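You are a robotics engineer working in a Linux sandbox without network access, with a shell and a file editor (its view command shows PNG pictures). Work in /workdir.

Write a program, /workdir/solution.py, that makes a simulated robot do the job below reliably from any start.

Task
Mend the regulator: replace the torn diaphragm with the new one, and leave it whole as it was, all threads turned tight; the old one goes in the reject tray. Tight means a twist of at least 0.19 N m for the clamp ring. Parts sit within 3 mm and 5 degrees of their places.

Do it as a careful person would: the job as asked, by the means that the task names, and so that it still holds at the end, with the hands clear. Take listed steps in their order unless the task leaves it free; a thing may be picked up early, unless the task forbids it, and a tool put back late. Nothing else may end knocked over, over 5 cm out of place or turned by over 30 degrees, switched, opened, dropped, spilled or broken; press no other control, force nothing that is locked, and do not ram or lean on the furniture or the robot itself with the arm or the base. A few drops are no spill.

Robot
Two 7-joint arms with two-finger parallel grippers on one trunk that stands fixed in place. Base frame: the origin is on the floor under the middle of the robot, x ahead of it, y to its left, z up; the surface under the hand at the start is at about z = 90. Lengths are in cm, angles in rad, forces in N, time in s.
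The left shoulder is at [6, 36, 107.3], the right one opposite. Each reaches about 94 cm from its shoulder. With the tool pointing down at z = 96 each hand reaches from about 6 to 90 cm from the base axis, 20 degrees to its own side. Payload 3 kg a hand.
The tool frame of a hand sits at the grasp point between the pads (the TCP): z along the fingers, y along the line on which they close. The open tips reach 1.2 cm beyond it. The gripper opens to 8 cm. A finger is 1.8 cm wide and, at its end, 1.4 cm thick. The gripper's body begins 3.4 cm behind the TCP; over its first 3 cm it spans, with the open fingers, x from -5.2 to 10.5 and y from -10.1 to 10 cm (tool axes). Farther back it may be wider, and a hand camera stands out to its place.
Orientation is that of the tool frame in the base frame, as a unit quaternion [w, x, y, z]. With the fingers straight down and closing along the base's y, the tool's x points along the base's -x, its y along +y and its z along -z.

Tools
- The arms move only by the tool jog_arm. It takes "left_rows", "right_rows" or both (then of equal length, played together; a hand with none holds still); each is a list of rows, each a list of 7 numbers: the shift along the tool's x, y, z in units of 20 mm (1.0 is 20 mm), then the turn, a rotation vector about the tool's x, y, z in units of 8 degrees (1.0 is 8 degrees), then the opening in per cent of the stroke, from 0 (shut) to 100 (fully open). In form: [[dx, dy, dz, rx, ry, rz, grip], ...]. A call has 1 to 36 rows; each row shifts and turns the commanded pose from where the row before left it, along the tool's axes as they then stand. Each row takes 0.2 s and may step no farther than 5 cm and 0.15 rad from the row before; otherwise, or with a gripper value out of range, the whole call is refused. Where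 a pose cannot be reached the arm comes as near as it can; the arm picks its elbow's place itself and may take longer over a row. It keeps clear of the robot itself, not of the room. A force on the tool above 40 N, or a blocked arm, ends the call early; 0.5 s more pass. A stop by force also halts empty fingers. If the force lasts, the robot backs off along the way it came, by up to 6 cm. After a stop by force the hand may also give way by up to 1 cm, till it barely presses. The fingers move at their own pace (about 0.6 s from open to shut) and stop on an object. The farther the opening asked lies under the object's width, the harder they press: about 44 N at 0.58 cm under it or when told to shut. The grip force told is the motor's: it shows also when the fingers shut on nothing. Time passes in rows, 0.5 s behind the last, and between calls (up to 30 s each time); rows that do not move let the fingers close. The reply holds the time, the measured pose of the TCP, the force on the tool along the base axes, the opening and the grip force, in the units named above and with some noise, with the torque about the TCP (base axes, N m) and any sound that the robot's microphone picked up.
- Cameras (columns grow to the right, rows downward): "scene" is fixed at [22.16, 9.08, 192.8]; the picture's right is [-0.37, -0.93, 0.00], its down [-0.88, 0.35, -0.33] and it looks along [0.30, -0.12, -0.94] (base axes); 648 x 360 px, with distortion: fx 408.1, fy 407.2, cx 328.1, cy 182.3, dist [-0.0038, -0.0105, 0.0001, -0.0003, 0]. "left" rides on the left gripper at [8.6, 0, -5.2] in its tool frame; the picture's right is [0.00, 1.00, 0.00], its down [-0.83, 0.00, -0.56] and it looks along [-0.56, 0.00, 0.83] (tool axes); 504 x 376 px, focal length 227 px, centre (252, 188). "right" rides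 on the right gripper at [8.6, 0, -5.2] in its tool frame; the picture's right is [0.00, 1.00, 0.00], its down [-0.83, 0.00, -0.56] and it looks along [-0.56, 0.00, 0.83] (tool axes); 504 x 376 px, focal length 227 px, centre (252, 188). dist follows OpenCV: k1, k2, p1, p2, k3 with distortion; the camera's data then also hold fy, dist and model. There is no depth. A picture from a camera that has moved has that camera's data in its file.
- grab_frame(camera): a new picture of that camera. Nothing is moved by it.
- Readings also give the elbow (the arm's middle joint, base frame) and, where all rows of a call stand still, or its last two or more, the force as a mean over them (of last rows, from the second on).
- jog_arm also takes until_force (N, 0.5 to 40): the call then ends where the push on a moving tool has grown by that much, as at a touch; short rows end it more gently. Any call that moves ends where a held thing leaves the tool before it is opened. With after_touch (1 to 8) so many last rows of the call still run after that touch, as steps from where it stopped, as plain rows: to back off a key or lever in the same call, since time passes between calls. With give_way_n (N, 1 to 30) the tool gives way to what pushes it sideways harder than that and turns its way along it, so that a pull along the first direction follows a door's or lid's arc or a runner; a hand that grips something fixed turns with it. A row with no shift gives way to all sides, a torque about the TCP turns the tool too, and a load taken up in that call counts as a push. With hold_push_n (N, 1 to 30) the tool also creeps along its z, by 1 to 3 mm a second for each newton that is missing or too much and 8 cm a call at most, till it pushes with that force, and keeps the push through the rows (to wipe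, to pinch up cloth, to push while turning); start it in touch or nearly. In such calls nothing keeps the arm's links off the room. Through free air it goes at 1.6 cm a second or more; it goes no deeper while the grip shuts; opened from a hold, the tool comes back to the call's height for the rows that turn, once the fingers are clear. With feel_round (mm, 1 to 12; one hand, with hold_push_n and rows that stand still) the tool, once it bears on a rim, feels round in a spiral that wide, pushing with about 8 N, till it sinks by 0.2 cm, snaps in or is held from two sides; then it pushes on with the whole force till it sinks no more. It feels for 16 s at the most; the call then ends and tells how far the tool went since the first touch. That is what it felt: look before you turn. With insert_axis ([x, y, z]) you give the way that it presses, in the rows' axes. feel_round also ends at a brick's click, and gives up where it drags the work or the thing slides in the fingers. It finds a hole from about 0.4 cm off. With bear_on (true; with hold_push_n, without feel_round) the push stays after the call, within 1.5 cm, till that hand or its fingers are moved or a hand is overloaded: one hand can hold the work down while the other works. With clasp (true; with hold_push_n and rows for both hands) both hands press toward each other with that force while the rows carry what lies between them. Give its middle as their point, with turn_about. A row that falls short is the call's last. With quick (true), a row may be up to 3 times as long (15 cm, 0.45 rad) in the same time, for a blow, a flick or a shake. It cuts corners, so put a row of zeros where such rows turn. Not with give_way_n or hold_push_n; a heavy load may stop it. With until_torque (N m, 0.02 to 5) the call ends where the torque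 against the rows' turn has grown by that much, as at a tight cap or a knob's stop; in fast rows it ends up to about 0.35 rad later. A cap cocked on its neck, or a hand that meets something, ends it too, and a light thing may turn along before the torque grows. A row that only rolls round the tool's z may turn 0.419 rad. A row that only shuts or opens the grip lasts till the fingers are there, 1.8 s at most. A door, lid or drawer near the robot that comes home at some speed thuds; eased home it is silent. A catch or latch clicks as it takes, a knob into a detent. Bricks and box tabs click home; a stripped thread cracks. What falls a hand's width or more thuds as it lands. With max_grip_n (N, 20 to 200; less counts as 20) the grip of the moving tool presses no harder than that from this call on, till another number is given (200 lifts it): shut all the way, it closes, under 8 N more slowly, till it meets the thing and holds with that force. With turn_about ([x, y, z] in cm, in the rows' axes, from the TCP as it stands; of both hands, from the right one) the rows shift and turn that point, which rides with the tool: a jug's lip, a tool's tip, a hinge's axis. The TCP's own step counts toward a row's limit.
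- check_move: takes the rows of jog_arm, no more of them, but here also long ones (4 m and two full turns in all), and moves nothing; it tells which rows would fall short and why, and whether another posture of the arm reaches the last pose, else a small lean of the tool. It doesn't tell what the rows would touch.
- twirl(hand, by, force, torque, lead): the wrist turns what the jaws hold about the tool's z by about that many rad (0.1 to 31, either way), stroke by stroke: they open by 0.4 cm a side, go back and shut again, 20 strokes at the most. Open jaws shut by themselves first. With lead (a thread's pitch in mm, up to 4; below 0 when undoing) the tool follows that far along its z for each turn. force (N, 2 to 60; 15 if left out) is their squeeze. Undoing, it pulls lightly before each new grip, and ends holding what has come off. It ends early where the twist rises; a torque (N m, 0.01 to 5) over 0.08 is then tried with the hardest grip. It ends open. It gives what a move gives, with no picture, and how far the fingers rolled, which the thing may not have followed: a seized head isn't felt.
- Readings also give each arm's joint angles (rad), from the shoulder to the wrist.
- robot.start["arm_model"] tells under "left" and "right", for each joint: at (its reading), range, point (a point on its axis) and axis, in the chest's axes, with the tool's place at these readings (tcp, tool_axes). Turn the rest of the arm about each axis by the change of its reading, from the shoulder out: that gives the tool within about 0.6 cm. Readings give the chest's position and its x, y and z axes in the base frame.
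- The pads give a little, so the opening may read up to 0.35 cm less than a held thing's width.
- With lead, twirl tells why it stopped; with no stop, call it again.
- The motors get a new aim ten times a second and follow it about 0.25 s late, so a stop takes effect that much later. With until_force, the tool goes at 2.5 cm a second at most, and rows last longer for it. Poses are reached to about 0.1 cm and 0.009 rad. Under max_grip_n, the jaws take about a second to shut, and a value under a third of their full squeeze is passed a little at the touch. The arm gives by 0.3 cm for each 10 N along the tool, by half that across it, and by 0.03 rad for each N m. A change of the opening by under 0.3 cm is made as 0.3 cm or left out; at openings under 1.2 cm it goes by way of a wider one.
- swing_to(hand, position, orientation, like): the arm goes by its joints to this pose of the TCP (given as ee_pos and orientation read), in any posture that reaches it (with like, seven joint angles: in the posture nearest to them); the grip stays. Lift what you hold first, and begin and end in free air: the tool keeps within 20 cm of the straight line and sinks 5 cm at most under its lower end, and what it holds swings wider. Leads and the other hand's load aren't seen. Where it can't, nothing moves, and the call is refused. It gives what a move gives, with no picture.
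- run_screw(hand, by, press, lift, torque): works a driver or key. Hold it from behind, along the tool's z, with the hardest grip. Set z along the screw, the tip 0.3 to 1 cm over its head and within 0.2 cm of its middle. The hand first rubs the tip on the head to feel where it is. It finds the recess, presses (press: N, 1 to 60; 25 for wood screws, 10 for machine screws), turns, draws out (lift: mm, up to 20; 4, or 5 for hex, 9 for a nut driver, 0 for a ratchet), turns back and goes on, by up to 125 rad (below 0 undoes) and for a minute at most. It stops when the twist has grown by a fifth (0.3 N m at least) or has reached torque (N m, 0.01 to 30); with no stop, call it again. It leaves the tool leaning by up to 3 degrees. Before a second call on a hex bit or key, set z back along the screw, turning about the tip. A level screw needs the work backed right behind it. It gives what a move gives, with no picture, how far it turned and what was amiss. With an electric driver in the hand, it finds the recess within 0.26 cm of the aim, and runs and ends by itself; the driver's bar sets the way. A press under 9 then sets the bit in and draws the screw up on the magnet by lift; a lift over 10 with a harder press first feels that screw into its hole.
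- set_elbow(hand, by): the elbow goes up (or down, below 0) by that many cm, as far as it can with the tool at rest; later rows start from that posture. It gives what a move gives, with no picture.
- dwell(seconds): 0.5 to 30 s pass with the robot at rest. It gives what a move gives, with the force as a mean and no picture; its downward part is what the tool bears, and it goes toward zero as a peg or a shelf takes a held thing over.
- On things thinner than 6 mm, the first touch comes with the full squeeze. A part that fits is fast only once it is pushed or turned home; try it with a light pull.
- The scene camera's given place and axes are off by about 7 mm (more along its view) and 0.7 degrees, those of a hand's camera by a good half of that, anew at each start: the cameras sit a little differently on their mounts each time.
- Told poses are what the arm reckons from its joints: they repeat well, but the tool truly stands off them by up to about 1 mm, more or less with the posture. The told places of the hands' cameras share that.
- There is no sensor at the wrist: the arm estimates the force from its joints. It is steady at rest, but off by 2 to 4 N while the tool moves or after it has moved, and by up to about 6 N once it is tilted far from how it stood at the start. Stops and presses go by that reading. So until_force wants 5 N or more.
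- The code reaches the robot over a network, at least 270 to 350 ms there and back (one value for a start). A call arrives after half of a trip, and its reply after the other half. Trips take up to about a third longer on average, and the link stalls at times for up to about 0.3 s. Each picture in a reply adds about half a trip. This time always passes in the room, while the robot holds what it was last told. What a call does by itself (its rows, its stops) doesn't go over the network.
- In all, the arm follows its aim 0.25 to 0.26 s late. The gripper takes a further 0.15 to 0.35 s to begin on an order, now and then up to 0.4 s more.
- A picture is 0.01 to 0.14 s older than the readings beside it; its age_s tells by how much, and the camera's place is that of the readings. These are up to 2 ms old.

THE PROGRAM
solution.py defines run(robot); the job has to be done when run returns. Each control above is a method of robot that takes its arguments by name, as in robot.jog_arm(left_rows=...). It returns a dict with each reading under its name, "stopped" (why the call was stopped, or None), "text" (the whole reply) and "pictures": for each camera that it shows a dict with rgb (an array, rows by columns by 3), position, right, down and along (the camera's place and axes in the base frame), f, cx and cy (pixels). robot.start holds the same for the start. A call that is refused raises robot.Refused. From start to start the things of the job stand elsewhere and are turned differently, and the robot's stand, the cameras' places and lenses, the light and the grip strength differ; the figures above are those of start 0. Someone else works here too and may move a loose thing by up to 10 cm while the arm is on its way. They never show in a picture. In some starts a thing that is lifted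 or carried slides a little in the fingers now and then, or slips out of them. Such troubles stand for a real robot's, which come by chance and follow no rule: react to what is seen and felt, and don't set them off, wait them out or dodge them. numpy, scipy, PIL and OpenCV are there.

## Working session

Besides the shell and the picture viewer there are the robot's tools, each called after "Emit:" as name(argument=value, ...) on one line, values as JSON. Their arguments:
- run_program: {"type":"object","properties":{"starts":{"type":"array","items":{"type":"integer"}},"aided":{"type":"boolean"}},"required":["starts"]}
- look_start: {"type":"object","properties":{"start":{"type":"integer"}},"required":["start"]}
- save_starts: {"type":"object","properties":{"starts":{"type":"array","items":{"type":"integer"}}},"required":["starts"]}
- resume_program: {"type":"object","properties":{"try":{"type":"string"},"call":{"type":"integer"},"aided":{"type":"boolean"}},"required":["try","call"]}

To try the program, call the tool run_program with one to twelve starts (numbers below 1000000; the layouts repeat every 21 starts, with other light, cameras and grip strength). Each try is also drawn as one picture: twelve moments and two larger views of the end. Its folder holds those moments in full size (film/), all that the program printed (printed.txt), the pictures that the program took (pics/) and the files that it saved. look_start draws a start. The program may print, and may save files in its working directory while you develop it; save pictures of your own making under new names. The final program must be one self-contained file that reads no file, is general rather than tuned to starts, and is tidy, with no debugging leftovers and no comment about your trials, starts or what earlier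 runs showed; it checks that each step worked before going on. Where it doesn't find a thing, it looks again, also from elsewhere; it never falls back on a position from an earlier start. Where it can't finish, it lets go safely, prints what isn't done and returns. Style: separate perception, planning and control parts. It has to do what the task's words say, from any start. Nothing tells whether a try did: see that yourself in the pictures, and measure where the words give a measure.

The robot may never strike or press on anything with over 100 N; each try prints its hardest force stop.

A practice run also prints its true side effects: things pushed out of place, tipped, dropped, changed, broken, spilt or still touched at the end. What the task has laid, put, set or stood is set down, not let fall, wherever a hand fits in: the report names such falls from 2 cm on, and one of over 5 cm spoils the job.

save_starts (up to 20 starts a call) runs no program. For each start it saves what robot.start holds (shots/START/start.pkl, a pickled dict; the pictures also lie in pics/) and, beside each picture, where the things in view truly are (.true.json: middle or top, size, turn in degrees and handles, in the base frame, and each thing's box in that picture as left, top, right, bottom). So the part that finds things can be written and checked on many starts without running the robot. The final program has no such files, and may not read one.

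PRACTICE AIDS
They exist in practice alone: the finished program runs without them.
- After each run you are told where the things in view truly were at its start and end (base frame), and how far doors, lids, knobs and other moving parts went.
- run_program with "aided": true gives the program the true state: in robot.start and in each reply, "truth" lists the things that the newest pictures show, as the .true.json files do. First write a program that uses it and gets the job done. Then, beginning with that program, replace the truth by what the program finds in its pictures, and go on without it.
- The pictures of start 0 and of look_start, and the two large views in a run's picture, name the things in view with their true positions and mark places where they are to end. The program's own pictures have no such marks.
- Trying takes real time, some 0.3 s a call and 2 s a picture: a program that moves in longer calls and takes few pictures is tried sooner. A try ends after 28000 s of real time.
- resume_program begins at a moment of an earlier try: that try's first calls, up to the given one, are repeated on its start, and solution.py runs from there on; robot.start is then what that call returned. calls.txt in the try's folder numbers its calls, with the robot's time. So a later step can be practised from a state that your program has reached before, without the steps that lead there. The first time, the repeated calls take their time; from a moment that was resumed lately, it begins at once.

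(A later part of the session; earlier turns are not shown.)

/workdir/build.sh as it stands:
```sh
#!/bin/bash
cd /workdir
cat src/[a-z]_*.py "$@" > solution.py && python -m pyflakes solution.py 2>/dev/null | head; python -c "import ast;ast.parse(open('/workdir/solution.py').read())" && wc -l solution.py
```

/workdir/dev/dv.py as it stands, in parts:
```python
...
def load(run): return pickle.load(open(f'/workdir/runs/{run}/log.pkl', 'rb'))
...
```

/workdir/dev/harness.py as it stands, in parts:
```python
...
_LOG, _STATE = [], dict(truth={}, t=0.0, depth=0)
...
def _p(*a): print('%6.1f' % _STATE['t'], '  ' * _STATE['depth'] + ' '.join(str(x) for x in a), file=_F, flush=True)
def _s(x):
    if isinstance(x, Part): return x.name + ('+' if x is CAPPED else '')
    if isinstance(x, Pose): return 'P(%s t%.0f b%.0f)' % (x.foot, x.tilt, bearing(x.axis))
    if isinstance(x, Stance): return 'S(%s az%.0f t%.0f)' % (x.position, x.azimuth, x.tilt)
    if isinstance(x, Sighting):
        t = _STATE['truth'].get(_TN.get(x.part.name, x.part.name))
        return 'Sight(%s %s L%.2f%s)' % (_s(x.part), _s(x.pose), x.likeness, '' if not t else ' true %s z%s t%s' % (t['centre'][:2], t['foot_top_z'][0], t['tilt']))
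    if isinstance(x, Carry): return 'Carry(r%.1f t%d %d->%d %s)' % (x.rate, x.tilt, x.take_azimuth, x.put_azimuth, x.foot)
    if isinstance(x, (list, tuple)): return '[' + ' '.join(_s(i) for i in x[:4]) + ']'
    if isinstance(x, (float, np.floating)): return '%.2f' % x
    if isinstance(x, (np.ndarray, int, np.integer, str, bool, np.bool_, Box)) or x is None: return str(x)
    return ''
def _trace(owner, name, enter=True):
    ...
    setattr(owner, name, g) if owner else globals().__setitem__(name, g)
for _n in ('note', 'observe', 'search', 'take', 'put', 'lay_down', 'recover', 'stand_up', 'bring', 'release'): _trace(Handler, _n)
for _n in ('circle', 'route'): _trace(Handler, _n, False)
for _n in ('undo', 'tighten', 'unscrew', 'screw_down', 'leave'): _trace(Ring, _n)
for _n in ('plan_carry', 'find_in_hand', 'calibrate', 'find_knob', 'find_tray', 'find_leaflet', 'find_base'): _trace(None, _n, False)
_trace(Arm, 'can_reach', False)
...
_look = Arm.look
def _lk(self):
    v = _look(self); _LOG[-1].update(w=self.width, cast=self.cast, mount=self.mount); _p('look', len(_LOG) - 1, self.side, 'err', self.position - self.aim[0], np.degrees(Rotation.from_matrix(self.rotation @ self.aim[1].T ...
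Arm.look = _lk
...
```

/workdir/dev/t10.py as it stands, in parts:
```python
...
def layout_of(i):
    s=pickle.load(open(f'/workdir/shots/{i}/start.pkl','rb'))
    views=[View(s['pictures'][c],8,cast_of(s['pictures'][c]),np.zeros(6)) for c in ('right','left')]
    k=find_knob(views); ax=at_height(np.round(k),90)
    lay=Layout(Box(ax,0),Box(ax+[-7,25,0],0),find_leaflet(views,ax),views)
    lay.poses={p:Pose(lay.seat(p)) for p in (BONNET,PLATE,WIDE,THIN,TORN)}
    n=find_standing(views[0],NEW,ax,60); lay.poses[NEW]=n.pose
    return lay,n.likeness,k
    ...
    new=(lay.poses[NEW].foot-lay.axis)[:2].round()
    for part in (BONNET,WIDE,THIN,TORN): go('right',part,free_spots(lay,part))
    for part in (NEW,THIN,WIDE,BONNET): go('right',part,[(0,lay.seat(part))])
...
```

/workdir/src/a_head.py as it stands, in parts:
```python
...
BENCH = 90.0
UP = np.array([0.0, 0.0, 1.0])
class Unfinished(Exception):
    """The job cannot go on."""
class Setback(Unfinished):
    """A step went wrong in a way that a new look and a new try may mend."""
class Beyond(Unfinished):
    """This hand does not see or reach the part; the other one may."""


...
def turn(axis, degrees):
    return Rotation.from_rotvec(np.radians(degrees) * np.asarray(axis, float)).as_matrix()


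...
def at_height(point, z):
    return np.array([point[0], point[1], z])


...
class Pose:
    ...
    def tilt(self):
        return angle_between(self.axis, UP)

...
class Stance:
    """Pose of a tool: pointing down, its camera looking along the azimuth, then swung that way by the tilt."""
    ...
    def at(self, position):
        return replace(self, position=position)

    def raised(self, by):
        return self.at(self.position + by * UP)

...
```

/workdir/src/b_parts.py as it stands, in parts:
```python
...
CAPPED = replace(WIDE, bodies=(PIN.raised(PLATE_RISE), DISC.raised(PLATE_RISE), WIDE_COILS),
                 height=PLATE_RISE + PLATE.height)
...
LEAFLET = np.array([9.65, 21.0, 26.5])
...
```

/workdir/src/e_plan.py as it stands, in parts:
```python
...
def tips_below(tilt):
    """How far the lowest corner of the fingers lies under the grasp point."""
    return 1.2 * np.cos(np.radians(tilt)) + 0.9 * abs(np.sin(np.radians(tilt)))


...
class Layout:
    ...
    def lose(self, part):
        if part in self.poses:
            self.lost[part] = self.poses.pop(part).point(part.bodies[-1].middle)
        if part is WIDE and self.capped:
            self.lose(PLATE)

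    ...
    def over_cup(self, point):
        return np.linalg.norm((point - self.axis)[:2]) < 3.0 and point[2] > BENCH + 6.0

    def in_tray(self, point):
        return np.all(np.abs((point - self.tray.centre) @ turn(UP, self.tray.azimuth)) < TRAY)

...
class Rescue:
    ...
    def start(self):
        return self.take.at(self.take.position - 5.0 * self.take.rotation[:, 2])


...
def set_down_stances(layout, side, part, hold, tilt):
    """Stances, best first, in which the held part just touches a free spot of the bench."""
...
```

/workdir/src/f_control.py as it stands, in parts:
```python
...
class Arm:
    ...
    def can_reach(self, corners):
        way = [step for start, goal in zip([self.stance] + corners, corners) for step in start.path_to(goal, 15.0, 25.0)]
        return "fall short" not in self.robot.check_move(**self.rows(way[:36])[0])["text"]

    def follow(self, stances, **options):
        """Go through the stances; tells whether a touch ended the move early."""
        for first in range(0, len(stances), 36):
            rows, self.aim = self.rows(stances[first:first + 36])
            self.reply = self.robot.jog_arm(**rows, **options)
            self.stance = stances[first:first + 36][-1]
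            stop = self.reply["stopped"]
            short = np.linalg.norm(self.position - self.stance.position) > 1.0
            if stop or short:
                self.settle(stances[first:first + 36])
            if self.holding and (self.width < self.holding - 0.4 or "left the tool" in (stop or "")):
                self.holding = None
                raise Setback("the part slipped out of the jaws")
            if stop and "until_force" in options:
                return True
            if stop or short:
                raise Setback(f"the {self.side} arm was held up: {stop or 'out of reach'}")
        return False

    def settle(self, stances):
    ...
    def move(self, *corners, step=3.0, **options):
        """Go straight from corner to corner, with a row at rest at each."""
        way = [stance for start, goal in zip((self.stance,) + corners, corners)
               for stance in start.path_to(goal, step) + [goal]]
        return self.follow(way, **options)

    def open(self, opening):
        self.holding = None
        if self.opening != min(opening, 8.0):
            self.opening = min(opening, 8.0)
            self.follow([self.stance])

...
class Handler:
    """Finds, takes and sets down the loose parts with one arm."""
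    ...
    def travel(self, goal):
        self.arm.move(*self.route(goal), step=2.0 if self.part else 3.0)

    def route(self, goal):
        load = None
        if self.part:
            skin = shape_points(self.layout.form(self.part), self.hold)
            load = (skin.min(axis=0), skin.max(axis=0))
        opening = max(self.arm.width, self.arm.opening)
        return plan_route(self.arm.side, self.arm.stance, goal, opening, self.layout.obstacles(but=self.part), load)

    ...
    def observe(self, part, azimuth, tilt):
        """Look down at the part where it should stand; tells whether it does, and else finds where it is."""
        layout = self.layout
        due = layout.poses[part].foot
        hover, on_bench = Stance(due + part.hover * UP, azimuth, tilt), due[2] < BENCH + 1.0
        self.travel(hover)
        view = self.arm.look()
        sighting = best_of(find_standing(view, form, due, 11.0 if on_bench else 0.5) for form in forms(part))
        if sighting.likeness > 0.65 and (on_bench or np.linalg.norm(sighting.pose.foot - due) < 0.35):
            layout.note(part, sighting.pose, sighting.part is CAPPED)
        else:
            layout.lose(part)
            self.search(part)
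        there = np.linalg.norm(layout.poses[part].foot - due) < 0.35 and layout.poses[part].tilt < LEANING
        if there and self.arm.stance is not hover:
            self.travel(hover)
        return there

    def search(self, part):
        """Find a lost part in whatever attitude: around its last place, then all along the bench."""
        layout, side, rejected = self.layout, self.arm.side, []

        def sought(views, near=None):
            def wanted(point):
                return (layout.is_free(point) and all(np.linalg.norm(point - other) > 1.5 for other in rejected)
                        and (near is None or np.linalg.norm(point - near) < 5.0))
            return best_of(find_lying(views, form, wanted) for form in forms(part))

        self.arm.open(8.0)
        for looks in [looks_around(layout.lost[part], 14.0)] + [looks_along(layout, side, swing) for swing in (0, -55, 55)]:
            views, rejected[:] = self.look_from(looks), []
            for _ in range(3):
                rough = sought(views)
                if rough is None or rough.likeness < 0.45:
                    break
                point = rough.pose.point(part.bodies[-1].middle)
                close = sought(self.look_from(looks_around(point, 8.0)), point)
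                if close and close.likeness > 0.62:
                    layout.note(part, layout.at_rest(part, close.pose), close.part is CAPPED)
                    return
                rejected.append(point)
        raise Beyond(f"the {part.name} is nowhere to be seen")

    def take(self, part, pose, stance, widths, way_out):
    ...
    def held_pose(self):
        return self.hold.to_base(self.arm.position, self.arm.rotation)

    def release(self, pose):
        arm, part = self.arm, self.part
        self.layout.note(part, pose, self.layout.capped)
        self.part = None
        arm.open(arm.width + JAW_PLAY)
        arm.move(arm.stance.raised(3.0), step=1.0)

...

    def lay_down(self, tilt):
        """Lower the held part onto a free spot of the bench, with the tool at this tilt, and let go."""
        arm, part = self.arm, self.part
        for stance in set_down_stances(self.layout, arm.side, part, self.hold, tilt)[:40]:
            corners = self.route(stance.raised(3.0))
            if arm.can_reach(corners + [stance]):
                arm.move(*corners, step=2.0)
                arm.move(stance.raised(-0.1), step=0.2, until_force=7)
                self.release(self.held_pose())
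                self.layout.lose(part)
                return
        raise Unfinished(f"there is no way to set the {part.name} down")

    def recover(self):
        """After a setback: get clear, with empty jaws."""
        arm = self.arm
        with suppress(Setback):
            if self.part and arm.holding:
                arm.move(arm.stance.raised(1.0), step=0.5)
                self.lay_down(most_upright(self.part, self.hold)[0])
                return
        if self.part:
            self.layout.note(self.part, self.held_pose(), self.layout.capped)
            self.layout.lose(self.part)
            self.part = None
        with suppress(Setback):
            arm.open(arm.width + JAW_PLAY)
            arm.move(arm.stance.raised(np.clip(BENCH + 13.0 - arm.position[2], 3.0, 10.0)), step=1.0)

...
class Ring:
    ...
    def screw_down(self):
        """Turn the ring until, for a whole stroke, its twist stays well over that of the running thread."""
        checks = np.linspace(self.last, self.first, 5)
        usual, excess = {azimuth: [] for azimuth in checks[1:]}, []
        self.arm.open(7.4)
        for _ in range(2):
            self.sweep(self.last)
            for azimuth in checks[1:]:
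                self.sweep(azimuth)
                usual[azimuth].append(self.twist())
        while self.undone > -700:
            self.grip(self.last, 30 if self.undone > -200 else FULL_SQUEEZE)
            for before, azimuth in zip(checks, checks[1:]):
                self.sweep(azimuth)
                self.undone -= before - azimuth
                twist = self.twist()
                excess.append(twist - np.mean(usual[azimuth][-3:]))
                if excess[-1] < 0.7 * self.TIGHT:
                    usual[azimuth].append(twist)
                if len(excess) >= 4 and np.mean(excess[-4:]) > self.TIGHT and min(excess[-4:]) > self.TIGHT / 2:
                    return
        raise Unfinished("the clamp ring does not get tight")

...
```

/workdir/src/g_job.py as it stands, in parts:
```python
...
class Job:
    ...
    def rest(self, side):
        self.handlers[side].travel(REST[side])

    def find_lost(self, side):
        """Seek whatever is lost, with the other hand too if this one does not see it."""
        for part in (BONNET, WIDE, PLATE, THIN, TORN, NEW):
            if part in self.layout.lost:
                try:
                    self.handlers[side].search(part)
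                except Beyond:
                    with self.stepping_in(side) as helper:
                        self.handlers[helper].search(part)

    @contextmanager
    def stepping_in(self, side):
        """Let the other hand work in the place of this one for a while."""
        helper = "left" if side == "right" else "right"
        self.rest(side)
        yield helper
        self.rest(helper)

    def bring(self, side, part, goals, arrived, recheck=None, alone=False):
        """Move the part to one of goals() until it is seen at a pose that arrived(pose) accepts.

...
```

```bash
cd /workdir && python - <<'EOF'
def sub(path, old, new, count=1):
    s=open(path).read(); assert s.count(old)>=1, (path, old[:60]); open(path,'w').write(s.replace(old,new,count))
def cut(path, start, end, new):
    s=open(path).read(); i=s.index(start); j=s.index(end,i) if end else len(s); open(path,'w').write(s[:i]+new+s[j:])
J='src/g_job.py'
sub(J,'''        yield helper
        self.rest(helper)
''','''        try:
            yield helper
        finally:
            self.rest(helper)
''')
sub(J,'''            if part in self.layout.lost:
                try:
                    self.handlers[side].search(part)
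                except Beyond:
                    with self.stepping_in(side) as helper:
                        self.handlers[helper].search(part)
''','''            for _ in range(2):
                if part in self.layout.lost and not self.handlers[side].search(part):
                    with self.stepping_in(side) as helper:
                        self.handlers[helper].search(part)
            if part in self.layout.lost:
                raise Unfinished(f"the {part.name} is nowhere to be seen")
''')
C='src/f_control.py'
sub(C,'''close.part is CAPPED)
                    return
''','''close.part is CAPPED)
                    return True
''')
sub(C,'''        raise Beyond(f"the {part.name} is nowhere to be seen")
''','''        return False
''')
sub(C,'''"""Find a lost part in whatever attitude: around its last place, then all along the bench."""''','''"""Seek a lost part around its last place, then all along the bench; tells whether it was found."""''')
sub(C,'''            layout.lose(part)
            self.search(part)
        there''','''            layout.lose(part)
            if not self.search(part):
                return False
        there''')
sub('src/a_head.py','This hand does not see or reach the part; the other one may.','This hand does not reach the part; the other one may.')
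cut(C,'    def lay_down(','    def recover','''    def lay_down(self, tilt):
        """Lower the held part onto a free spot of the bench, or else where it is, with the tool at this tilt."""
        arm, part = self.arm, self.part
        for stance in set_down_stances(self.layout, arm.side, part, self.hold, tilt)[:40]:
            corners = self.route(stance.raised(3.0))
            if arm.can_reach(corners + [stance]):
                arm.move(*corners, step=2.0)
                break
        else:
            stance = arm.stance.at(at_height(arm.position, BENCH + tips_below(arm.stance.tilt) + 0.2))
        arm.move(stance.raised(-0.1), step=0.2, until_force=7)
        self.release(self.held_pose())
        self.layout.lose(part)

''')
H='dev/harness.py'
sub(H,"for _n in ('note', 'observe', 'search', 'take', 'put', 'lay_down', 'recover', 'stand_up', 'bring', 'release'): _trace(Handler, _n)\nfor _n in ('circle', 'route'): _trace(Handler, _n, False)",
"for _n in ('observe', 'search', 'take', 'put', 'lay_down', 'recover', 'rescue'): _trace(Handler, _n)\n_trace(Handler, 'route', False); _trace(Layout, 'note'); _trace(Job, 'bring')")
sub(H,"('plan_carry', 'find_in_hand',","('plan_carry', 'plan_rescues', 'find_lying', 'find_in_hand',")
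sub(H,"    if isinstance(x, (list, tuple))","    if isinstance(x, Rescue): return 'Resc(r%.1f %s w%.1f put%d)' % (x.rate, _s(x.take), x.widths[1], x.put_tilt)\n    if isinstance(x, (list, tuple))")
sub(H,"for i in x[:4]","for i in x[:3]")
sub(H,"    _p('look', len","    _p('look', len") if False else None
sub(H,"""    v = _look(self); _LOG[-1]""","""    v = _look(self); _LOG[-1]""")
EOF
cat > dev/inject.py <<'EOF'

# ---- fault injection
import os as _os, re as _re
_m = _re.search(r'start(\d+)', _os.getcwd())
_p('cwd', _os.getcwd())
exec(open('/workdir/dev/scenes.py').read())
_START = int(_m.group(1)) if _m else None
_PLAN = None
_put = Handler.put
def _inj(self, foot, azimuth, tilt):
    global _PLAN
    arm, lay = self.arm, self.layout
    if _PLAN is None:
        _PLAN = list(SCENES.get(_START, SCENES.get(KEYS.get(tuple(np.round(arm.robot.start['left_ee_pos'][:2], 1))), [])))
    phase = 'in' if lay.over_cup(foot) else 'tray' if lay.in_tray(foot) else 'out'
    for item in _PLAN:
        if item[0] == self.part.name.split()[0] and item[1] == phase:
            _PLAN.remove(item)
            _, _, where, az, tl, h = item
            if where[0] == 'leaflet': xy = lay.leaflet.centre + turn(UP, lay.leaflet.azimuth) @ [-LEAFLET[0] - where[1], where[2], 0]
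            elif where[0] == 'tray': xy = lay.tray.centre + [where[1], where[2], 0]
            else: xy = lay.axis + [where[1], where[2], 0]
            _p('INJECT', item)
            st = Stance(xy + h * UP, az, tl)
            self.travel(st.raised(3.0)); arm.move(st, step=0.5, until_force=7)
            arm.open(min(arm.width + 3.0, 8.0)); arm.move(arm.stance.raised(6.0), step=1.0)
            raise Setback('injected drop')
    return _put(self, foot, azimuth, tilt)
Handler.put = _inj
EOF
cat > dev/scenes.py <<'EOF'
KEYS = {}
SCENES = {
 42: [('thin', 'out', ('axis', -8, -14), 20, -50, 5), ('new', 'in', ('axis', -8, -12), 0, -55, 8)],
 43: [('wide', 'out', ('axis', -8, -16), 60, -50, 5)],
 44: [('torn', 'out', ('axis', -6, -12), 30, -55, 9), ('thin', 'in', ('axis', -8, -14), -70, -50, 5)],
 45: [('bonnet', 'out', ('axis', -4, -26), 70, -55, 8)],
 46: [('thin', 'out', ('axis', -7.2, 0), 90, -50, 5), ('wide', 'in', ('axis', 0, 1.2), 20, 0, 14.5)],
 47: [('thin', 'in', ('axis', 0.8, 0.5), 20, 0, 12.5), ('torn', 'tray', ('axis', -10, 12), 0, -55, 9)],
 48: [('thin', 'out', ('tray', 0, -2), 60, -40, 8)],
 49: [('new', 'in', ('axis', 0.9, 0.6), 20, 0, 11.5), ('thin', 'in', ('axis', -15, -30), 90, -50, 5)],
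}
EOF
python - <<'EOF'
import sys; sys.path.insert(0,'/workdir/dev')
EOF
./build.sh dev/harness.py dev/inject.py; cd dev; sed -i 's/lay.poses\[NEW\]=n.pose/lay.note(NEW,n.pose)/; s/free_spots(lay,part))/free_spots(lay,part,part is TORN))/' t10.py; python t10.py | cut -c1-220; grep -n "getcwd\|chdir" -r ../runs/026_start22/printed.txt
```

```text
1702 solution.py
0 [59. -2.] new [ -9. -15.] 0.58 b(-1,-36)t0 r3.8 w(1,-20)t0 r3.8 t(-7,-24)t10 r3.1 t(-9,12)t0 r3.2 N t0 r3.5 T t10 r3.1 W t0 r3.9 B t0 r3.8 T t0 r3.8 1.3s 7
1 [60. -3.] new [-10. -16.] 0.68 b(-3,-36)t0 r3.8 w(-1,-20)t0 r3.7 t(-9,-44)t0 r2.7 t(-9,12)t0 r2.9 N t0 r3.8 T t0 r3.5 W t0 r3.9 B t0 r3.8 T t0 r3.8 1.5s 7
2 [60.  2.] new [  5. -14.] 0.78 b(-1,-36)t0 r3.8 w(-9,-14)t0 r4.0 t(-9,-26)t0 r3.2 t(1,-24)t0 r3.2 N t20 r1.3 T t0 r3.5 W t0 r4.0 B t0 r3.8 T t10 r3.4 1.0s 7
3 [70. -3.] new [ -3. -13.] 0.77 b(-1,-36)t0 r3.8 w(-7,-22)t0 r3.8 t(-9,-42)t0 r2.8 t(-9,12)t0 r3.4 N t0 r2.5 T t0 r3.6 W t0 r3.8 B t0 r3.8 T t0 r3.8 1.1s 7
4 [70. -3.] new [-14. -20.] 0.79 b(-3,-36)t0 r3.8 w(-5,-16)t0 r3.9 t(-7,-26)t0 r2.8 t(-9,12)t0 r3.4 N t0 r3.9 T t0 r3.0 W t0 r3.9 B t0 r3.8 T t0 r3.8 1.0s 7
5 [70. -8.] new [ -5. -19.] 0.60 b(-3,-36)t0 r3.8 w(-9,-12)t0 r3.4 t(-9,-28)t0 r2.9 t(-9,12)t0 r3.2 N t5 r3.1 T t0 r3.4 W t0 r3.9 B t0 r3.8 T t0 r3.8 1.1s 7
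6 [60. -3.] new [ -7. -28.] 0.57 b(1,-36)t0 r3.8 w(-9,-14)t0 r3.9 t(3,-20)t0 r3.8 t(-9,12)t0 r2.9 N t0 r3.7 T t0 r3.9 W t0 r4.0 B t0 r3.8 T t0 r3.8 1.1s 7
7 [65.  2.] new [ -3. -12.] 0.62 b(-1,-36)t0 r3.8 w(-9,-20)t0 r3.9 t(1,-20)t0 r3.2 t(-9,12)t0 r3.4 N t0 r2.5 T t0 r3.2 W t0 r4.0 B t0 r3.8 T t0 r3.8 0.9s 7
8 [70. -3.] new [ -5. -18.] 0.79 b(-3,-36)t0 r3.8 w(3,-22)t0 r3.5 t(-9,-26)t0 r3.3 t(-9,-12)t0 r3.5 N t0 r3.7 T t0 r3.7 W t0 r3.6 B t0 r3.8 T t0 r3.5 0.8s 7
9 [70. -3.] new [  4. -16.] 0.74 b(-1,-36)t0 r3.8 w(-9,-14)t0 r4.0 t(-7,-26)t0 r3.4 t(-9,12)t0 r3.4 N t0 r2.8 T t0 r3.6 W t0 r4.0 B t0 r3.8 T t0 r3.8 0.8s 7
10 [60. -4.] new [ -3. -15.] 0.57 b(-1,-36)t0 r3.8 w(-7,-24)t0 r3.6 t(-9,-42)t0 r2.7 t(-9,12)t0 r3.2 N t0 r2.8 T t0 r3.5 W t0 r3.7 B t0 r3.8 T t0 r3.8 1.2s 7
11 [ 60. -13.] new [-10. -18.] 0.70 b(3,-36)t0 r3.8 w(1,-20)t0 r3.8 t(-9,-28)t0 r3.8 t(-9,12)t0 r3.2 N t0 r3.9 T t0 r3.9 W t0 r3.9 B t0 r3.8 T t0 r3.9 0.7s 7
12 [60. -3.] new [ -1. -17.] 0.72 b(-1,-36)t0 r3.8 w(-9,-24)t0 r3.7 t(-9,-14)t0 r3.1 t(-9,12)t0 r3.2 N t0 r3.0 T t0 r3.2 W t0 r3.7 B t0 r3.8 T t0 r3.8 0.7s 7
13 [70. -3.] new [-11. -15.] 0.67 b(-1,-36)t0 r3.8 w(-1,-20)t0 r3.8 t(-9,-24)t0 r3.0 t(-9,12)t0 r3.4 N t0 r3.9 T t0 r3.0 W t0 r3.9 B t0 r3.8 T t0 r3.8 0.7s 7
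14 [60. -3.] new [ -3. -20.] 0.74 b(-1,-36)t0 r3.8 w(-9,-14)t0 r3.8 t(-9,-28)t0 r3.1 t(-9,12)t0 r2.9 N t0 r3.3 T t0 r3.6 W t0 r4.0 B t0 r3.8 T t0 r3.8 1.0s 7
15 [65. -3.] new [ -6. -14.] 0.59 b(-1,-36)t0 r3.8 w(3,-18)t0 r3.7 t(-7,-28)t0 r3.2 t(-9,12)t0 r3.2 N t5 r3.0 T t0 r3.4 W t0 r3.7 B t0 r3.8 T t0 r3.8 0.8s 7
16 [70.  8.] new [ -5. -28.] 0.61 b(-1,-40)t15 r3.1 w(-9,-14)t10 r3.4 t(1,-20)t10 r3.0 t(-9,-22)t10 r2.8 N t10 r3.1 T t10 r3.1 W t10 r3.5 B t15 r3.1 T t0 r3.9 1.2s 7
17 [76. -7.] new [ -9. -14.] 0.60 b(-1,-36)t10 r3.4 w(-1,-20)t5 r3.5 t(-9,-24)t5 r3.4 t(-9,12)t5 r3.1 N t5 r2.8 T t5 r3.4 W t5 r3.7 B t10 r3.4 T t0 r3.8 0.8s 7
18 [70. -3.] new [ -4. -15.] 0.68 b(-1,-36)t0 r3.8 w(3,-22)t0 r3.9 t(-9,-24)t0 r3.7 t(-9,12)t0 r3.4 N t0 r2.9 T t0 r3.7 W t0 r3.9 B t0 r3.8 T t0 r3.8 0.8s 7
19 [70. -3.] new [  0. -21.] 0.61 b(-3,-36)t0 r3.8 w(-9,-14)t0 r4.0 t(-9,-22)t0 r3.1 t(-9,12)t0 r3.4 N t0 r3.5 T t0 r3.1 W t0 r4.0 B t0 r3.8 T t0 r3.8 0.8s 7
20 [70. -4.] new [ -7. -21.] 0.77 b(-1,-36)t0 r3.8 w(3,-20)t0 r3.8 t(-9,-12)t0 r3.8 t(-9,12)t0 r3.4 N t0 r3.9 T t0 r3.9 W t0 r3.9 B t0 r3.8 T t0 r3.8 0.9s 7
```

```bash
cd /workdir && cat > /tmp/x.py <<'EOF'

def experiment(robot):
    import os; print(os.getcwd(), robot.start['left_ee_pos'])
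EOF
./build.sh dev/harness.py /tmp/x.py; python - <<'EOF'
import pickle
for i in (0,1,2):
    s=pickle.load(open(f'/workdir/shots/{i}/start.pkl','rb')); print(i, s['left_ee_pos'])
EOF
```

```text
1676 solution.py
0 [60.36, 26.55, 130.48]
1 [45.92, 15.75, 130.63]
2 [54.05, 21.48, 126.46]
```

Emit:
run_program(starts=[42], aided=true)

```text
start 42: the program ran to its end; ended at 0 s after 0 calls; force stops 0; side effects: none; picture: runs/027_start42/film.png
truly, at the start (base frame, cm): new diaphragm middle [50.9, -16.9, 90.9], turned 58.0 degrees; regulator bonnet middle [60.0, -3.0, 102.0], turned -90.0 degrees; clamp ring middle [60.0, -3.0, 98.4], turned -90.0 degrees; reject tray top [53.0, 22.0, 90.4], turned -90.0 degrees; leaflet middle [81.6, -27.3, 103.3], turned -97.0 degrees; reject tray middle [53.0, 22.0, 91.5], turned -90.0 degrees; height gauge slider middle [95.1, 30.0, 112.7], slid to 0.0 (shut 0.0, open 12.9); cylinder piston middle [71.0, 34.0, 91.5], turned -90.0 degrees; brass test block middle [70.0, 45.0, 91.8], turned -110.0 degrees
truly, at the end (base frame, cm): new diaphragm middle [50.9, -16.9, 90.9], turned 58.0 degrees; regulator bonnet middle [60.0, -3.0, 102.0], turned -90.0 degrees; clamp ring middle [60.0, -3.0, 98.4], turned -90.0 degrees; reject tray top [53.0, 22.0, 90.4], turned -90.0 degrees; leaflet middle [81.6, -27.3, 103.3], turned -97.0 degrees; reject tray middle [53.0, 22.0, 91.5], turned -90.0 degrees; height gauge slider middle [95.1, 30.0, 112.7], slid to 0.0 (shut 0.0, open 12.9); cylinder piston middle [71.0, 34.0, 91.5], turned -90.0 degrees; brass test block middle [70.0, 45.0, 91.8], turned -110.0 degrees
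truly, parts that move: height gauge slider slides from 0 (shut) to 129 (open) mm: 0 at the start, 0 to 0 on the way, 0 at the end
/workdir/runs/027_start42 [58.84, 28.08, 129.3]
```

```bash
cd /workdir && ./build.sh dev/harness.py dev/inject.py
```

```text
1702 solution.py
```

Emit:
run_program(starts=[42,43,44,45,46,47,48,49,22,28], aided=true)

```text
start 42: the program ran to its end; ended at 1857 s after 1048 calls; force stops 13, the hardest at 77 N; side effects: reg diaphragm on the floor; picture: runs/028_start42/film.png
truly, at the start (base frame, cm): new diaphragm middle [50.9, -16.9, 90.9], turned 58.0 degrees; regulator bonnet middle [60.0, -3.0, 102.0], turned -90.0 degrees; clamp ring middle [60.0, -3.0, 98.4], turned -90.0 degrees; reject tray top [53.0, 22.0, 90.4], turned -90.0 degrees; leaflet middle [81.6, -27.3, 103.3], turned -97.0 degrees; reject tray middle [53.0, 22.0, 91.5], turned -90.0 degrees; height gauge slider middle [95.1, 30.0, 112.7], slid to 0.0 (shut 0.0, open 12.9); cylinder piston middle [71.0, 34.0, 91.5], turned -90.0 degrees; brass test block middle [70.0, 45.0, 91.8], turned -110.0 degrees
truly, at the end (base frame, cm): new diaphragm middle [31.8, -42.8, 0.9], turned 40.0 degrees; thin spring middle [51.1, -27.6, 91.6], turned -92.0 degrees; wide spring middle [59.0, -23.1, 91.7], turned -110.0 degrees; spring plate middle [59.0, -23.0, 93.8], turned -110.0 degrees; regulator bonnet middle [59.0, -39.1, 94.1], turned -90.0 degrees; clamp ring middle [59.0, -39.0, 90.7], turned 20.0 degrees; torn diaphragm middle [50.9, 9.0, 90.9], turned -180.0 degrees; reject tray top [53.0, 22.0, 90.4], turned -90.0 degrees; reject tray middle [53.0, 22.0, 91.5], turned -90.0 degrees; brass test block middle [70.0, 45.0,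 91.8], turned -110.0 degrees; cylinder piston middle [71.0, 34.0, 91.5], turned -90.0 degrees
truly, parts that move: height gauge slider slides from 0 (shut) to 129 (open) mm: 0 at the start, 0 to 2.2 on the way, 0 at the end; first cupboard right door turns from 0 (shut) to 100 (open) degrees: 0 at the start, 0 to 0 on the way, 0 at the end; first cupboard left door turns from 0 (shut) to 100 (open) degrees: 0 at the start, 0 to 0 on the way, 0 at the end; coil tester armature slides from 0 (shut) to 10 (open) mm: -0 at the start, -0 to -0 on the way, -0 at the end; coil tester selector turns from 0 (shut) to 120 (open) degrees: -0 at the start, -0 to -0 on the way, -0 at the end; coil tester button slides from 0 (shut) to 5 (open) mm: -0 at the start, -0 to -0 on the way, -0 at the end; tools drawer slides from 0 (shut) to 400 (open) mm: 0 at the start, 0 to 0 on the way, 0 at the end; patch board motor wheel turns from 0 (shut) to 360 (open) degrees: 0 at the start, 0 to 0 on the way, 0 at the end
now the measured one.
Trying again: the left arm was held up: stopped in row 23 (left hand): the force on the tool passed its limit at 46 N (the readings are from after the stop); the commanded pose is now the measured one.
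Trying again: the left arm was held up: stopped in row 21 (left hand): the force on the tool passed its limit at 46 N (the readings are from after the stop); the commanded pose is now the measured one.
Trying again: the left arm was held up: out of reach.
Trying again: the left arm was held up: out of reach.
Trying again: the left arm was held up: stopped in row 18 (left hand): the force on the tool passed its limit at 77 N (the readings are from after the stop); the commanded pose is now the measured one.
Trying again: the left arm was held up: stopped in row 24 (left hand): the force on the tool passed its limit at 51 N (the readings are from after the stop); the commanded pose is now the measured one.
Trying again: the left arm was held up: stopped in row 10 (left hand): the force on the tool passed its limit at 52 N (the readings are from after the stop); the commanded pose is now the measured one.
Trying again: the left arm was held up: out of reach.
Trying again: the left arm was held up: out of reach.
Trying again: the left arm was held up: out of reach.
Trying again: the left arm was held up: stopped in row 17 (left hand): the force on the tool passed its limit at 63 N (the readings are from after the stop); the commanded pose is now the measured one.
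Trying again: the left arm was held up: stopped in row 16 (left hand): the force on the tool passed its limit at 67 N (the readings are from after the stop); the commanded pose is now the measured one.
Trying again: the left arm was held up: stopped in row 17 (left hand): the force on the tool passed its limit at 45 N (the readings are from after the stop); the commanded pose is now the measured one.
Trying again: the left arm was held up: stopped in row 23 (left hand): the force on the tool passed its limit at 40 N (the readings are from after the stop); the commanded pose is now the measured one.
Trying again: the left arm was held up: stopped in row 4 (left hand): the force on the tool passed its limit at 49 N (the readings are from after the stop); the commanded pose is now the measured one.
Stopped: the new diaphragm would not go where it belongs. Not done: fitting the new diaphragm and the other parts; tightening the clamp ring; putting the torn diaphragm in the reject tray.

start 43: the program ran to its end; ended at 1892 s after 1008 calls; force stops 0; side effects: none; picture: runs/028_start43/film.png
truly, at the start (base frame, cm): new diaphragm middle [50.6, -19.1, 90.9], turned -43.0 degrees; regulator bonnet middle [60.0, -3.0, 102.0], turned -90.0 degrees; clamp ring middle [60.0, -3.0, 98.4], turned -90.0 degrees; reject tray top [53.0, 22.0, 90.4], turned -90.0 degrees; reject tray middle [53.0, 22.0, 91.5], turned -90.0 degrees; cylinder piston middle [71.0, 34.0, 91.5], turned -90.0 degrees; brass test block middle [70.0, 45.0, 91.8], turned -110.0 degrees; height gauge slider middle [95.1, 30.0, 112.7], slid to 0.0 (shut 0.0, open 12.9); leaflet middle [78.6, -14.7, 103.3], turned -103.0 degrees; aluminium test block middle [71.0, 53.0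, 92.0], turned -78.0 degrees
truly, at the end (base frame, cm): regulator bonnet middle [60.0, -3.0, 102.0], turned -90.0 degrees; clamp ring middle [60.0, -3.0, 98.4], turned -44.0 degrees; torn diaphragm middle [52.9, 21.8, 91.3], turned -150.0 degrees; reject tray top [53.0, 22.0, 90.4], turned -90.0 degrees; reject tray middle [53.0, 22.0, 91.5], turned -90.0 degrees; brass test block middle [70.0, 45.0, 91.8], turned -110.0 degrees; cylinder piston middle [71.0, 34.0, 91.5], turned -90.0 degrees
truly, parts that move: height gauge slider slides from 0 (shut) to 129 (open) mm: 0 at the start, 0 to 0 on the way, 0 at the end; nitrogen bottle valve wheel turns from 0 (shut) to 180 (open) degrees: 0 at the start, 0 to 0 on the way, 0 at the end; first cupboard right door turns from 0 (shut) to 100 (open) degrees: 0 at the start, 0 to 0 on the way, 0 at the end; first cupboard left door turns from 0 (shut) to 100 (open) degrees: 0 at the start, 0 to 0 on the way, 0 at the end
Trying again: injected drop.
The regulator is mended.

start 44: the program ran to its end; ended at 1293 s after 650 calls; force stops 0; side effects: none; picture: runs/028_start44/film.png
truly, at the start (base frame, cm): new diaphragm middle [64.4, -12.2, 90.9], turned 167.0 degrees; regulator bonnet middle [60.0, 2.0, 102.0], turned -90.0 degrees; clamp ring middle [60.0, 2.0, 98.4], turned -90.0 degrees; reject tray top [53.0, 27.0, 90.4], turned -90.0 degrees; reject tray middle [53.0, 27.0, 91.5], turned -90.0 degrees; leaflet middle [80.7, -23.3, 103.3], turned -91.0 degrees; nitrogen bottle valve wheel middle [100.0, -13.0, 130.4], turned to 0.0 degrees (shut 0.0, open 180.0); cylinder piston middle [71.0, 39.0, 91.5], turned -90.0 degrees
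truly, at the end (base frame, cm): regulator bonnet middle [60.0, 2.0, 102.0], turned -90.0 degrees; clamp ring middle [60.0, 2.0, 98.4], turned -56.0 degrees; torn diaphragm middle [52.8, 26.9, 91.3], turned -43.0 degrees; reject tray top [53.0, 27.0, 90.4], turned -90.0 degrees; reject tray middle [53.0, 27.0, 91.5], turned -90.0 degrees; cylinder piston middle [71.0, 39.0, 91.5], turned -90.0 degrees; brass test block middle [70.0, 50.0, 91.8], turned -110.0 degrees
truly, parts that move: nitrogen bottle valve wheel turns from 0 (shut) to 180 (open) degrees: 0 at the start, 0 to 0 on the way, 0 at the end; first cupboard right door turns from 0 (shut) to 100 (open) degrees: 0 at the start, 0 to 0 on the way, 0 at the end; height gauge slider slides from 0 (shut) to 129 (open) mm: 0 at the start, 0 to 0 on the way, 0 at the end; first cupboard left door turns from 0 (shut) to 100 (open) degrees: 0 at the start, 0 to 0 on the way, 0 at the end
Trying again: injected drop.
Trying again: the part slipped out of the jaws.
Trying again: the part slipped out of the jaws.
Trying again: injected drop.
Trying again: the torn diaphragm has shifted in the jaws.
The regulator is mended.

start 45: the program ran to its end; ended at 872 s after 504 calls; force stops 0; side effects: none; picture: runs/028_start45/film.png
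truly, at the start (base frame, cm): new diaphragm middle [67.2, -16.5, 90.9], turned -177.0 degrees; regulator bonnet middle [70.0, -3.0, 102.0], turned -90.0 degrees; clamp ring middle [70.0, -3.0, 98.4], turned -90.0 degrees; reject tray top [63.0, 22.0, 90.4], turned -90.0 degrees; reject tray middle [63.0, 22.0, 91.5], turned -90.0 degrees
truly, at the end (base frame, cm): new diaphragm middle [67.2, -16.5, 90.9], turned -177.0 degrees; thin spring middle [70.0, -3.0, 99.8], turned -90.0 degrees; wide spring middle [70.0, -3.0, 99.7], turned -90.0 degrees; spring plate middle [70.0, -3.0, 101.8], turned -90.0 degrees; regulator bonnet middle [65.8, -29.9, 92.5], turned -21.0 degrees; clamp ring middle [65.2, -31.7, 93.0], turned -40.0 degrees; torn diaphragm middle [70.0, -3.0, 98.5], turned -90.0 degrees; reject tray top [63.0, 22.0, 90.4], turned -90.0 degrees; reject tray middle [63.0, 22.0, 91.5], turned -90.0 degrees
truly, parts that move: height gauge slider slides from 0 (shut) to 129 (open) mm: 0 at the start, 0 to 0 on the way, 0 at the end; coil tester armature slides from 0 (shut) to 10 (open) mm: -0 at the start, -0 to -0 on the way, -0 at the end; coil tester selector turns from 0 (shut) to 120 (open) degrees: 0 at the start, 0 to 0 on the way, 0 at the end
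Trying again: injected drop.
Stopped: the bonnet is nowhere to be seen. Not done: taking the regulator apart; fitting the new diaphragm and the other parts; tightening the clamp ring; putting the torn diaphragm in the reject tray.

start 46: the program ran to its end; ended at 1288 s after 650 calls; force stops 2, the hardest at 49 N; side effects: none; picture: runs/028_start46/film.png
truly, at the start (base frame, cm): new diaphragm middle [55.7, -22.3, 90.9], turned -110.0 degrees; regulator bonnet middle [70.0, -3.0, 102.0], turned -90.0 degrees; clamp ring middle [70.0, -3.0, 98.4], turned -90.0 degrees; reject tray top [63.0, 22.0, 90.4], turned -90.0 degrees; reject tray middle [63.0, 22.0, 91.5], turned -90.0 degrees; leaflet middle [87.1, -27.9, 103.3], turned -92.0 degrees
truly, at the end (base frame, cm): new diaphragm middle [55.7, -22.3, 90.9], turned -110.0 degrees; thin spring middle [71.1, -29.2, 90.8], turned 80.0 degrees; wide spring middle [65.1, -19.0, 91.7], turned -90.0 degrees; spring plate middle [65.1, -19.0, 93.8], turned -90.0 degrees; regulator bonnet middle [67.1, -39.0, 94.1], turned -90.0 degrees; clamp ring middle [67.0, -38.9, 90.7], turned 19.0 degrees; torn diaphragm middle [70.0, -3.0, 98.5], turned -90.0 degrees; reject tray top [63.0, 22.0, 90.4], turned -90.0 degrees; reject tray middle [63.0, 22.0, 91.5], turned -90.0 degrees
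truly, parts that move: first cupboard right door turns from 0 (shut) to 100 (open) degrees: 0 at the start, 0 to 0 on the way, 0 at the end; first cupboard left door turns from 0 (shut) to 100 (open) degrees: 0 at the start, 0 to 0 on the way, 0 at the end
Trying again: the right arm was held up: out of reach.
Trying again: the right arm was held up: stopped in row 1 (right hand): the force on the tool passed its limit at 49 N (the readings are from after the stop); the commanded pose is now the measured one.
Stopped: the thin spring would not go where it belongs. Not done: taking the regulator apart; fitting the new diaphragm and the other parts; tightening the clamp ring; putting the torn diaphragm in the reject tray.
The right hand could not get clear: the right arm was held up: out of reach.

start 47: the program ran to its end; ended at 680 s after 337 calls; force stops 0; side effects: none; picture: runs/028_start47/film.png
truly, at the start (base frame, cm): new diaphragm middle [66.0, -26.4, 90.9], turned -61.0 degrees; regulator bonnet middle [70.0, -8.0, 102.0], turned -90.0 degrees; clamp ring middle [70.0, -8.0, 98.4], turned -90.0 degrees; reject tray top [63.0, 17.0, 90.4], turned -90.0 degrees; reject tray middle [63.0, 17.0, 91.5], turned -90.0 degrees; cylinder piston middle [81.0, 29.0, 91.5], turned -90.0 degrees
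truly, at the end (base frame, cm): new diaphragm middle [70.0, -8.0, 98.5], turned -61.0 degrees; thin spring middle [87.1, 2.1, 90.8], turned -66.0 degrees; wide spring middle [61.0, -36.0, 91.7], turned -130.0 degrees; spring plate middle [61.0, -36.0, 93.8], turned -130.0 degrees; regulator bonnet middle [69.1, -43.9, 94.1], turned -90.0 degrees; clamp ring middle [69.1, -43.9, 90.7], turned -27.0 degrees; torn diaphragm middle [61.0, -52.0, 90.9], turned -92.0 degrees; reject tray top [63.0, 17.0, 90.4], turned -90.0 degrees
truly, parts that move: first cupboard right door turns from 0 (shut) to 100 (open) degrees: 0 at the start, 0 to 0 on the way, 0 at the end; height gauge slider slides from 0 (shut) to 129 (open) mm: 0 at the start, 0 to 0 on the way, 0 at the end
Trying again: the torn diaphragm has shifted in the jaws.
Trying again: injected drop.
Stopped: the thin spring is out of reach. Not done: fitting the new diaphragm and the other parts; tightening the clamp ring; putting the torn diaphragm in the reject tray.

start 48: the program ran to its end; ended at 761 s after 451 calls; force stops 0; side effects: none; picture: runs/028_start48/film.png
truly, at the start (base frame, cm): new diaphragm middle [52.5, -30.9, 90.9], turned 93.0 degrees; regulator bonnet middle [60.0, -3.0, 102.0], turned -90.0 degrees; clamp ring middle [60.0, -3.0, 98.4], turned -90.0 degrees; reject tray top [53.0, 22.0, 90.4], turned -90.0 degrees; leaflet middle [80.8, -20.6, 103.3], turned -94.0 degrees; reject tray middle [53.0, 22.0, 91.5], turned -90.0 degrees
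truly, at the end (base frame, cm): new diaphragm middle [52.5, -30.9, 90.9], turned 93.0 degrees; thin spring middle [56.5, 13.0, 90.8], turned -40.0 degrees; wide spring middle [51.1, -17.0, 91.7], turned -100.0 degrees; spring plate middle [51.1, -17.0, 93.8], turned -100.0 degrees; regulator bonnet middle [61.0, -39.0, 94.1], turned -90.0 degrees; clamp ring middle [61.0, -39.1, 90.7], turned -48.0 degrees; torn diaphragm middle [60.0, -3.0, 98.5], turned -90.0 degrees; reject tray top [53.0, 22.0, 90.4], turned -90.0 degrees; reject tray middle [53.0, 22.0, 91.5], turned -90.0 degrees; brass test block middle [70.0, 45.0, 91.8], turned -110.0 degrees; cylinder piston middle [71.0, 34.0, 91.5], turned -90.0 degrees
truly, parts that move: first cupboard right door turns from 0 (shut) to 100 (open) degrees: 0 at the start, 0 to 0 on the way, 0 at the end; first cupboard left door turns from 0 (shut) to 100 (open) degrees: 0 at the start, 0 to 0 on the way, 0 at the end; height gauge slider slides from 0 (shut) to 129 (open) mm: 0 at the start, 0 to 0 on the way, 0 at the end; coil tester armature slides from 0 (shut) to 10 (open) mm: -0 at the start, -0 to -0 on the way, -0 at the end; coil tester selector turns from 0 (shut) to 120 (open) degrees: -0 at the start, -0 to -0 on the way, -0 at the end
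Trying again: the right arm was held up: out of reach.
Stopped: the thin spring is nowhere to be seen. Not done: taking the regulator apart; fitting the new diaphragm and the other parts; tightening the clamp ring; putting the torn diaphragm in the reject tray.

start 49: the program ran to its end; ended at 1633 s after 798 calls; force stops 0; side effects: none; picture: runs/028_start49/film.png
truly, at the start (base frame, cm): new diaphragm middle [61.7, -10.0, 90.9], turned 24.0 degrees; regulator bonnet middle [65.0, 2.0, 102.0], turned -90.0 degrees; clamp ring middle [65.0, 2.0, 98.4], turned -90.0 degrees; reject tray top [58.0, 27.0, 90.4], turned -90.0 degrees; reject tray middle [58.0, 27.0, 91.5], turned -90.0 degrees
truly, at the end (base frame, cm): new diaphragm middle [65.0, 2.0, 98.5], turned 12.0 degrees; thin spring middle [66.1, -17.8, 90.8], turned 40.0 degrees; wide spring middle [56.0, -18.0, 91.7], turned -100.0 degrees; spring plate middle [56.0, -18.0, 93.8], turned -99.0 degrees; regulator bonnet middle [64.0, -34.0, 94.1], turned -88.0 degrees; clamp ring middle [64.0, -34.0, 90.7], turned -40.0 degrees; torn diaphragm middle [56.0, 14.0, 90.9], turned -170.0 degrees; reject tray top [58.0, 27.0, 90.4], turned -90.0 degrees; reject tray middle [58.0, 27.0, 91.5], turned -90.0 degrees
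truly, parts that move: nitrogen bottle valve wheel turns from 0 (shut) to 180 (open) degrees: 0 at the start, 0 to 0 on the way, 0 at the end; first cupboard right door turns from 0 (shut) to 100 (open) degrees: 0 at the start, 0 to 0 on the way, 0 at the end; first cupboard left door turns from 0 (shut) to 100 (open) degrees: 0 at the start, 0 to 0 on the way, 0 at the end
Trying again: injected drop.
Trying again: injected drop.
Stopped: the thin spring would not go where it belongs. Not done: fitting the new diaphragm and the other parts; tightening the clamp ring; putting the torn diaphragm in the reject tray.

start 22: the program ran to its end; ended at 1043 s after 526 calls; force stops 0; side effects: none; picture: runs/028_start22/film.png
truly, at the start (base frame, cm): new diaphragm middle [50.6, -19.1, 90.9], turned -43.0 degrees; regulator bonnet middle [60.0, -3.0, 102.0], turned -90.0 degrees; clamp ring middle [60.0, -3.0, 98.4], turned -90.0 degrees; reject tray top [53.0, 22.0, 90.4], turned -90.0 degrees; height gauge slider middle [95.1, 30.0, 112.7], slid to 0.0 (shut 0.0, open 12.9); cylinder piston middle [71.0, 34.0, 91.5], turned -90.0 degrees; reject tray middle [53.0, 22.0, 91.5], turned -90.0 degrees; brass test block middle [70.0, 45.0, 91.8], turned -110.0 degrees; aluminium test block middle [71.0, 53.0, 92.0], turned -78.0 degrees; leaflet middle [78.6, -14.7, 103.3], turned -103.0 degrees
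truly, at the end (base frame, cm): regulator bonnet middle [60.0, -3.0, 102.0], turned -90.0 degrees; clamp ring middle [60.0, -3.0, 98.4], turned 17.0 degrees; torn diaphragm middle [52.9, 22.0, 91.3], turned -90.0 degrees; reject tray top [53.0, 22.0, 90.4], turned -90.0 degrees; reject tray middle [53.0, 22.0, 91.5], turned -90.0 degrees; brass test block middle [70.0, 45.0, 91.8], turned -110.0 degrees; cylinder piston middle [71.0, 34.0, 91.5], turned -90.0 degrees
truly, parts that move: height gauge slider slides from 0 (shut) to 129 (open) mm: 0 at the start, 0 to 0 on the way, 0 at the end; first cupboard right door turns from 0 (shut) to 100 (open) degrees: 0 at the start, 0 to 0 on the way, 0 at the end; first cupboard left door turns from 0 (shut) to 100 (open) degrees: 0 at the start, 0 to 0 on the way, 0 at the end
Trying again: the jaws missed the new diaphragm.
Trying again: the new diaphragm has shifted in the jaws.
The regulator is mended.

start 28: the program ran to its end; ended at 878 s after 442 calls; force stops 0; side effects: none; picture: runs/028_start28/film.png
truly, at the start (base frame, cm): new diaphragm middle [61.7, -10.0, 90.9], turned 24.0 degrees; regulator bonnet middle [65.0, 2.0, 102.0], turned -90.0 degrees; clamp ring middle [65.0, 2.0, 98.4], turned -90.0 degrees; reject tray top [58.0, 27.0, 90.4], turned -90.0 degrees; reject tray middle [58.0, 27.0, 91.5], turned -90.0 degrees; leaflet middle [84.7, -27.1, 103.3], turned -85.0 degrees; cylinder piston middle [76.0, 39.0, 91.5], turned -90.0 degrees
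truly, at the end (base frame, cm): regulator bonnet middle [65.0, 2.0, 102.0], turned -99.0 degrees; clamp ring middle [65.0, 2.0, 98.4], turned -8.0 degrees; torn diaphragm middle [57.9, 26.9, 91.3], turned -140.0 degrees; reject tray top [58.0, 27.0, 90.4], turned -90.0 degrees; reject tray middle [58.0, 27.0, 91.5], turned -90.0 degrees
truly, parts that move: nitrogen bottle valve wheel turns from 0 (shut) to 180 (open) degrees: 0 at the start, 0 to 0 on the way, 0 at the end; first cupboard right door turns from 0 (shut) to 100 (open) degrees: 0 at the start, 0 to 0 on the way, 0 at the end; first cupboard left door turns from 0 (shut) to 100 (open) degrees: 0 at the start, 0 to 0 on the way, 0 at the end; height gauge slider slides from 0 (shut) to 129 (open) mm: 0 at the start, 0 to 0 on the way, 0 at the end
The regulator is mended.
```

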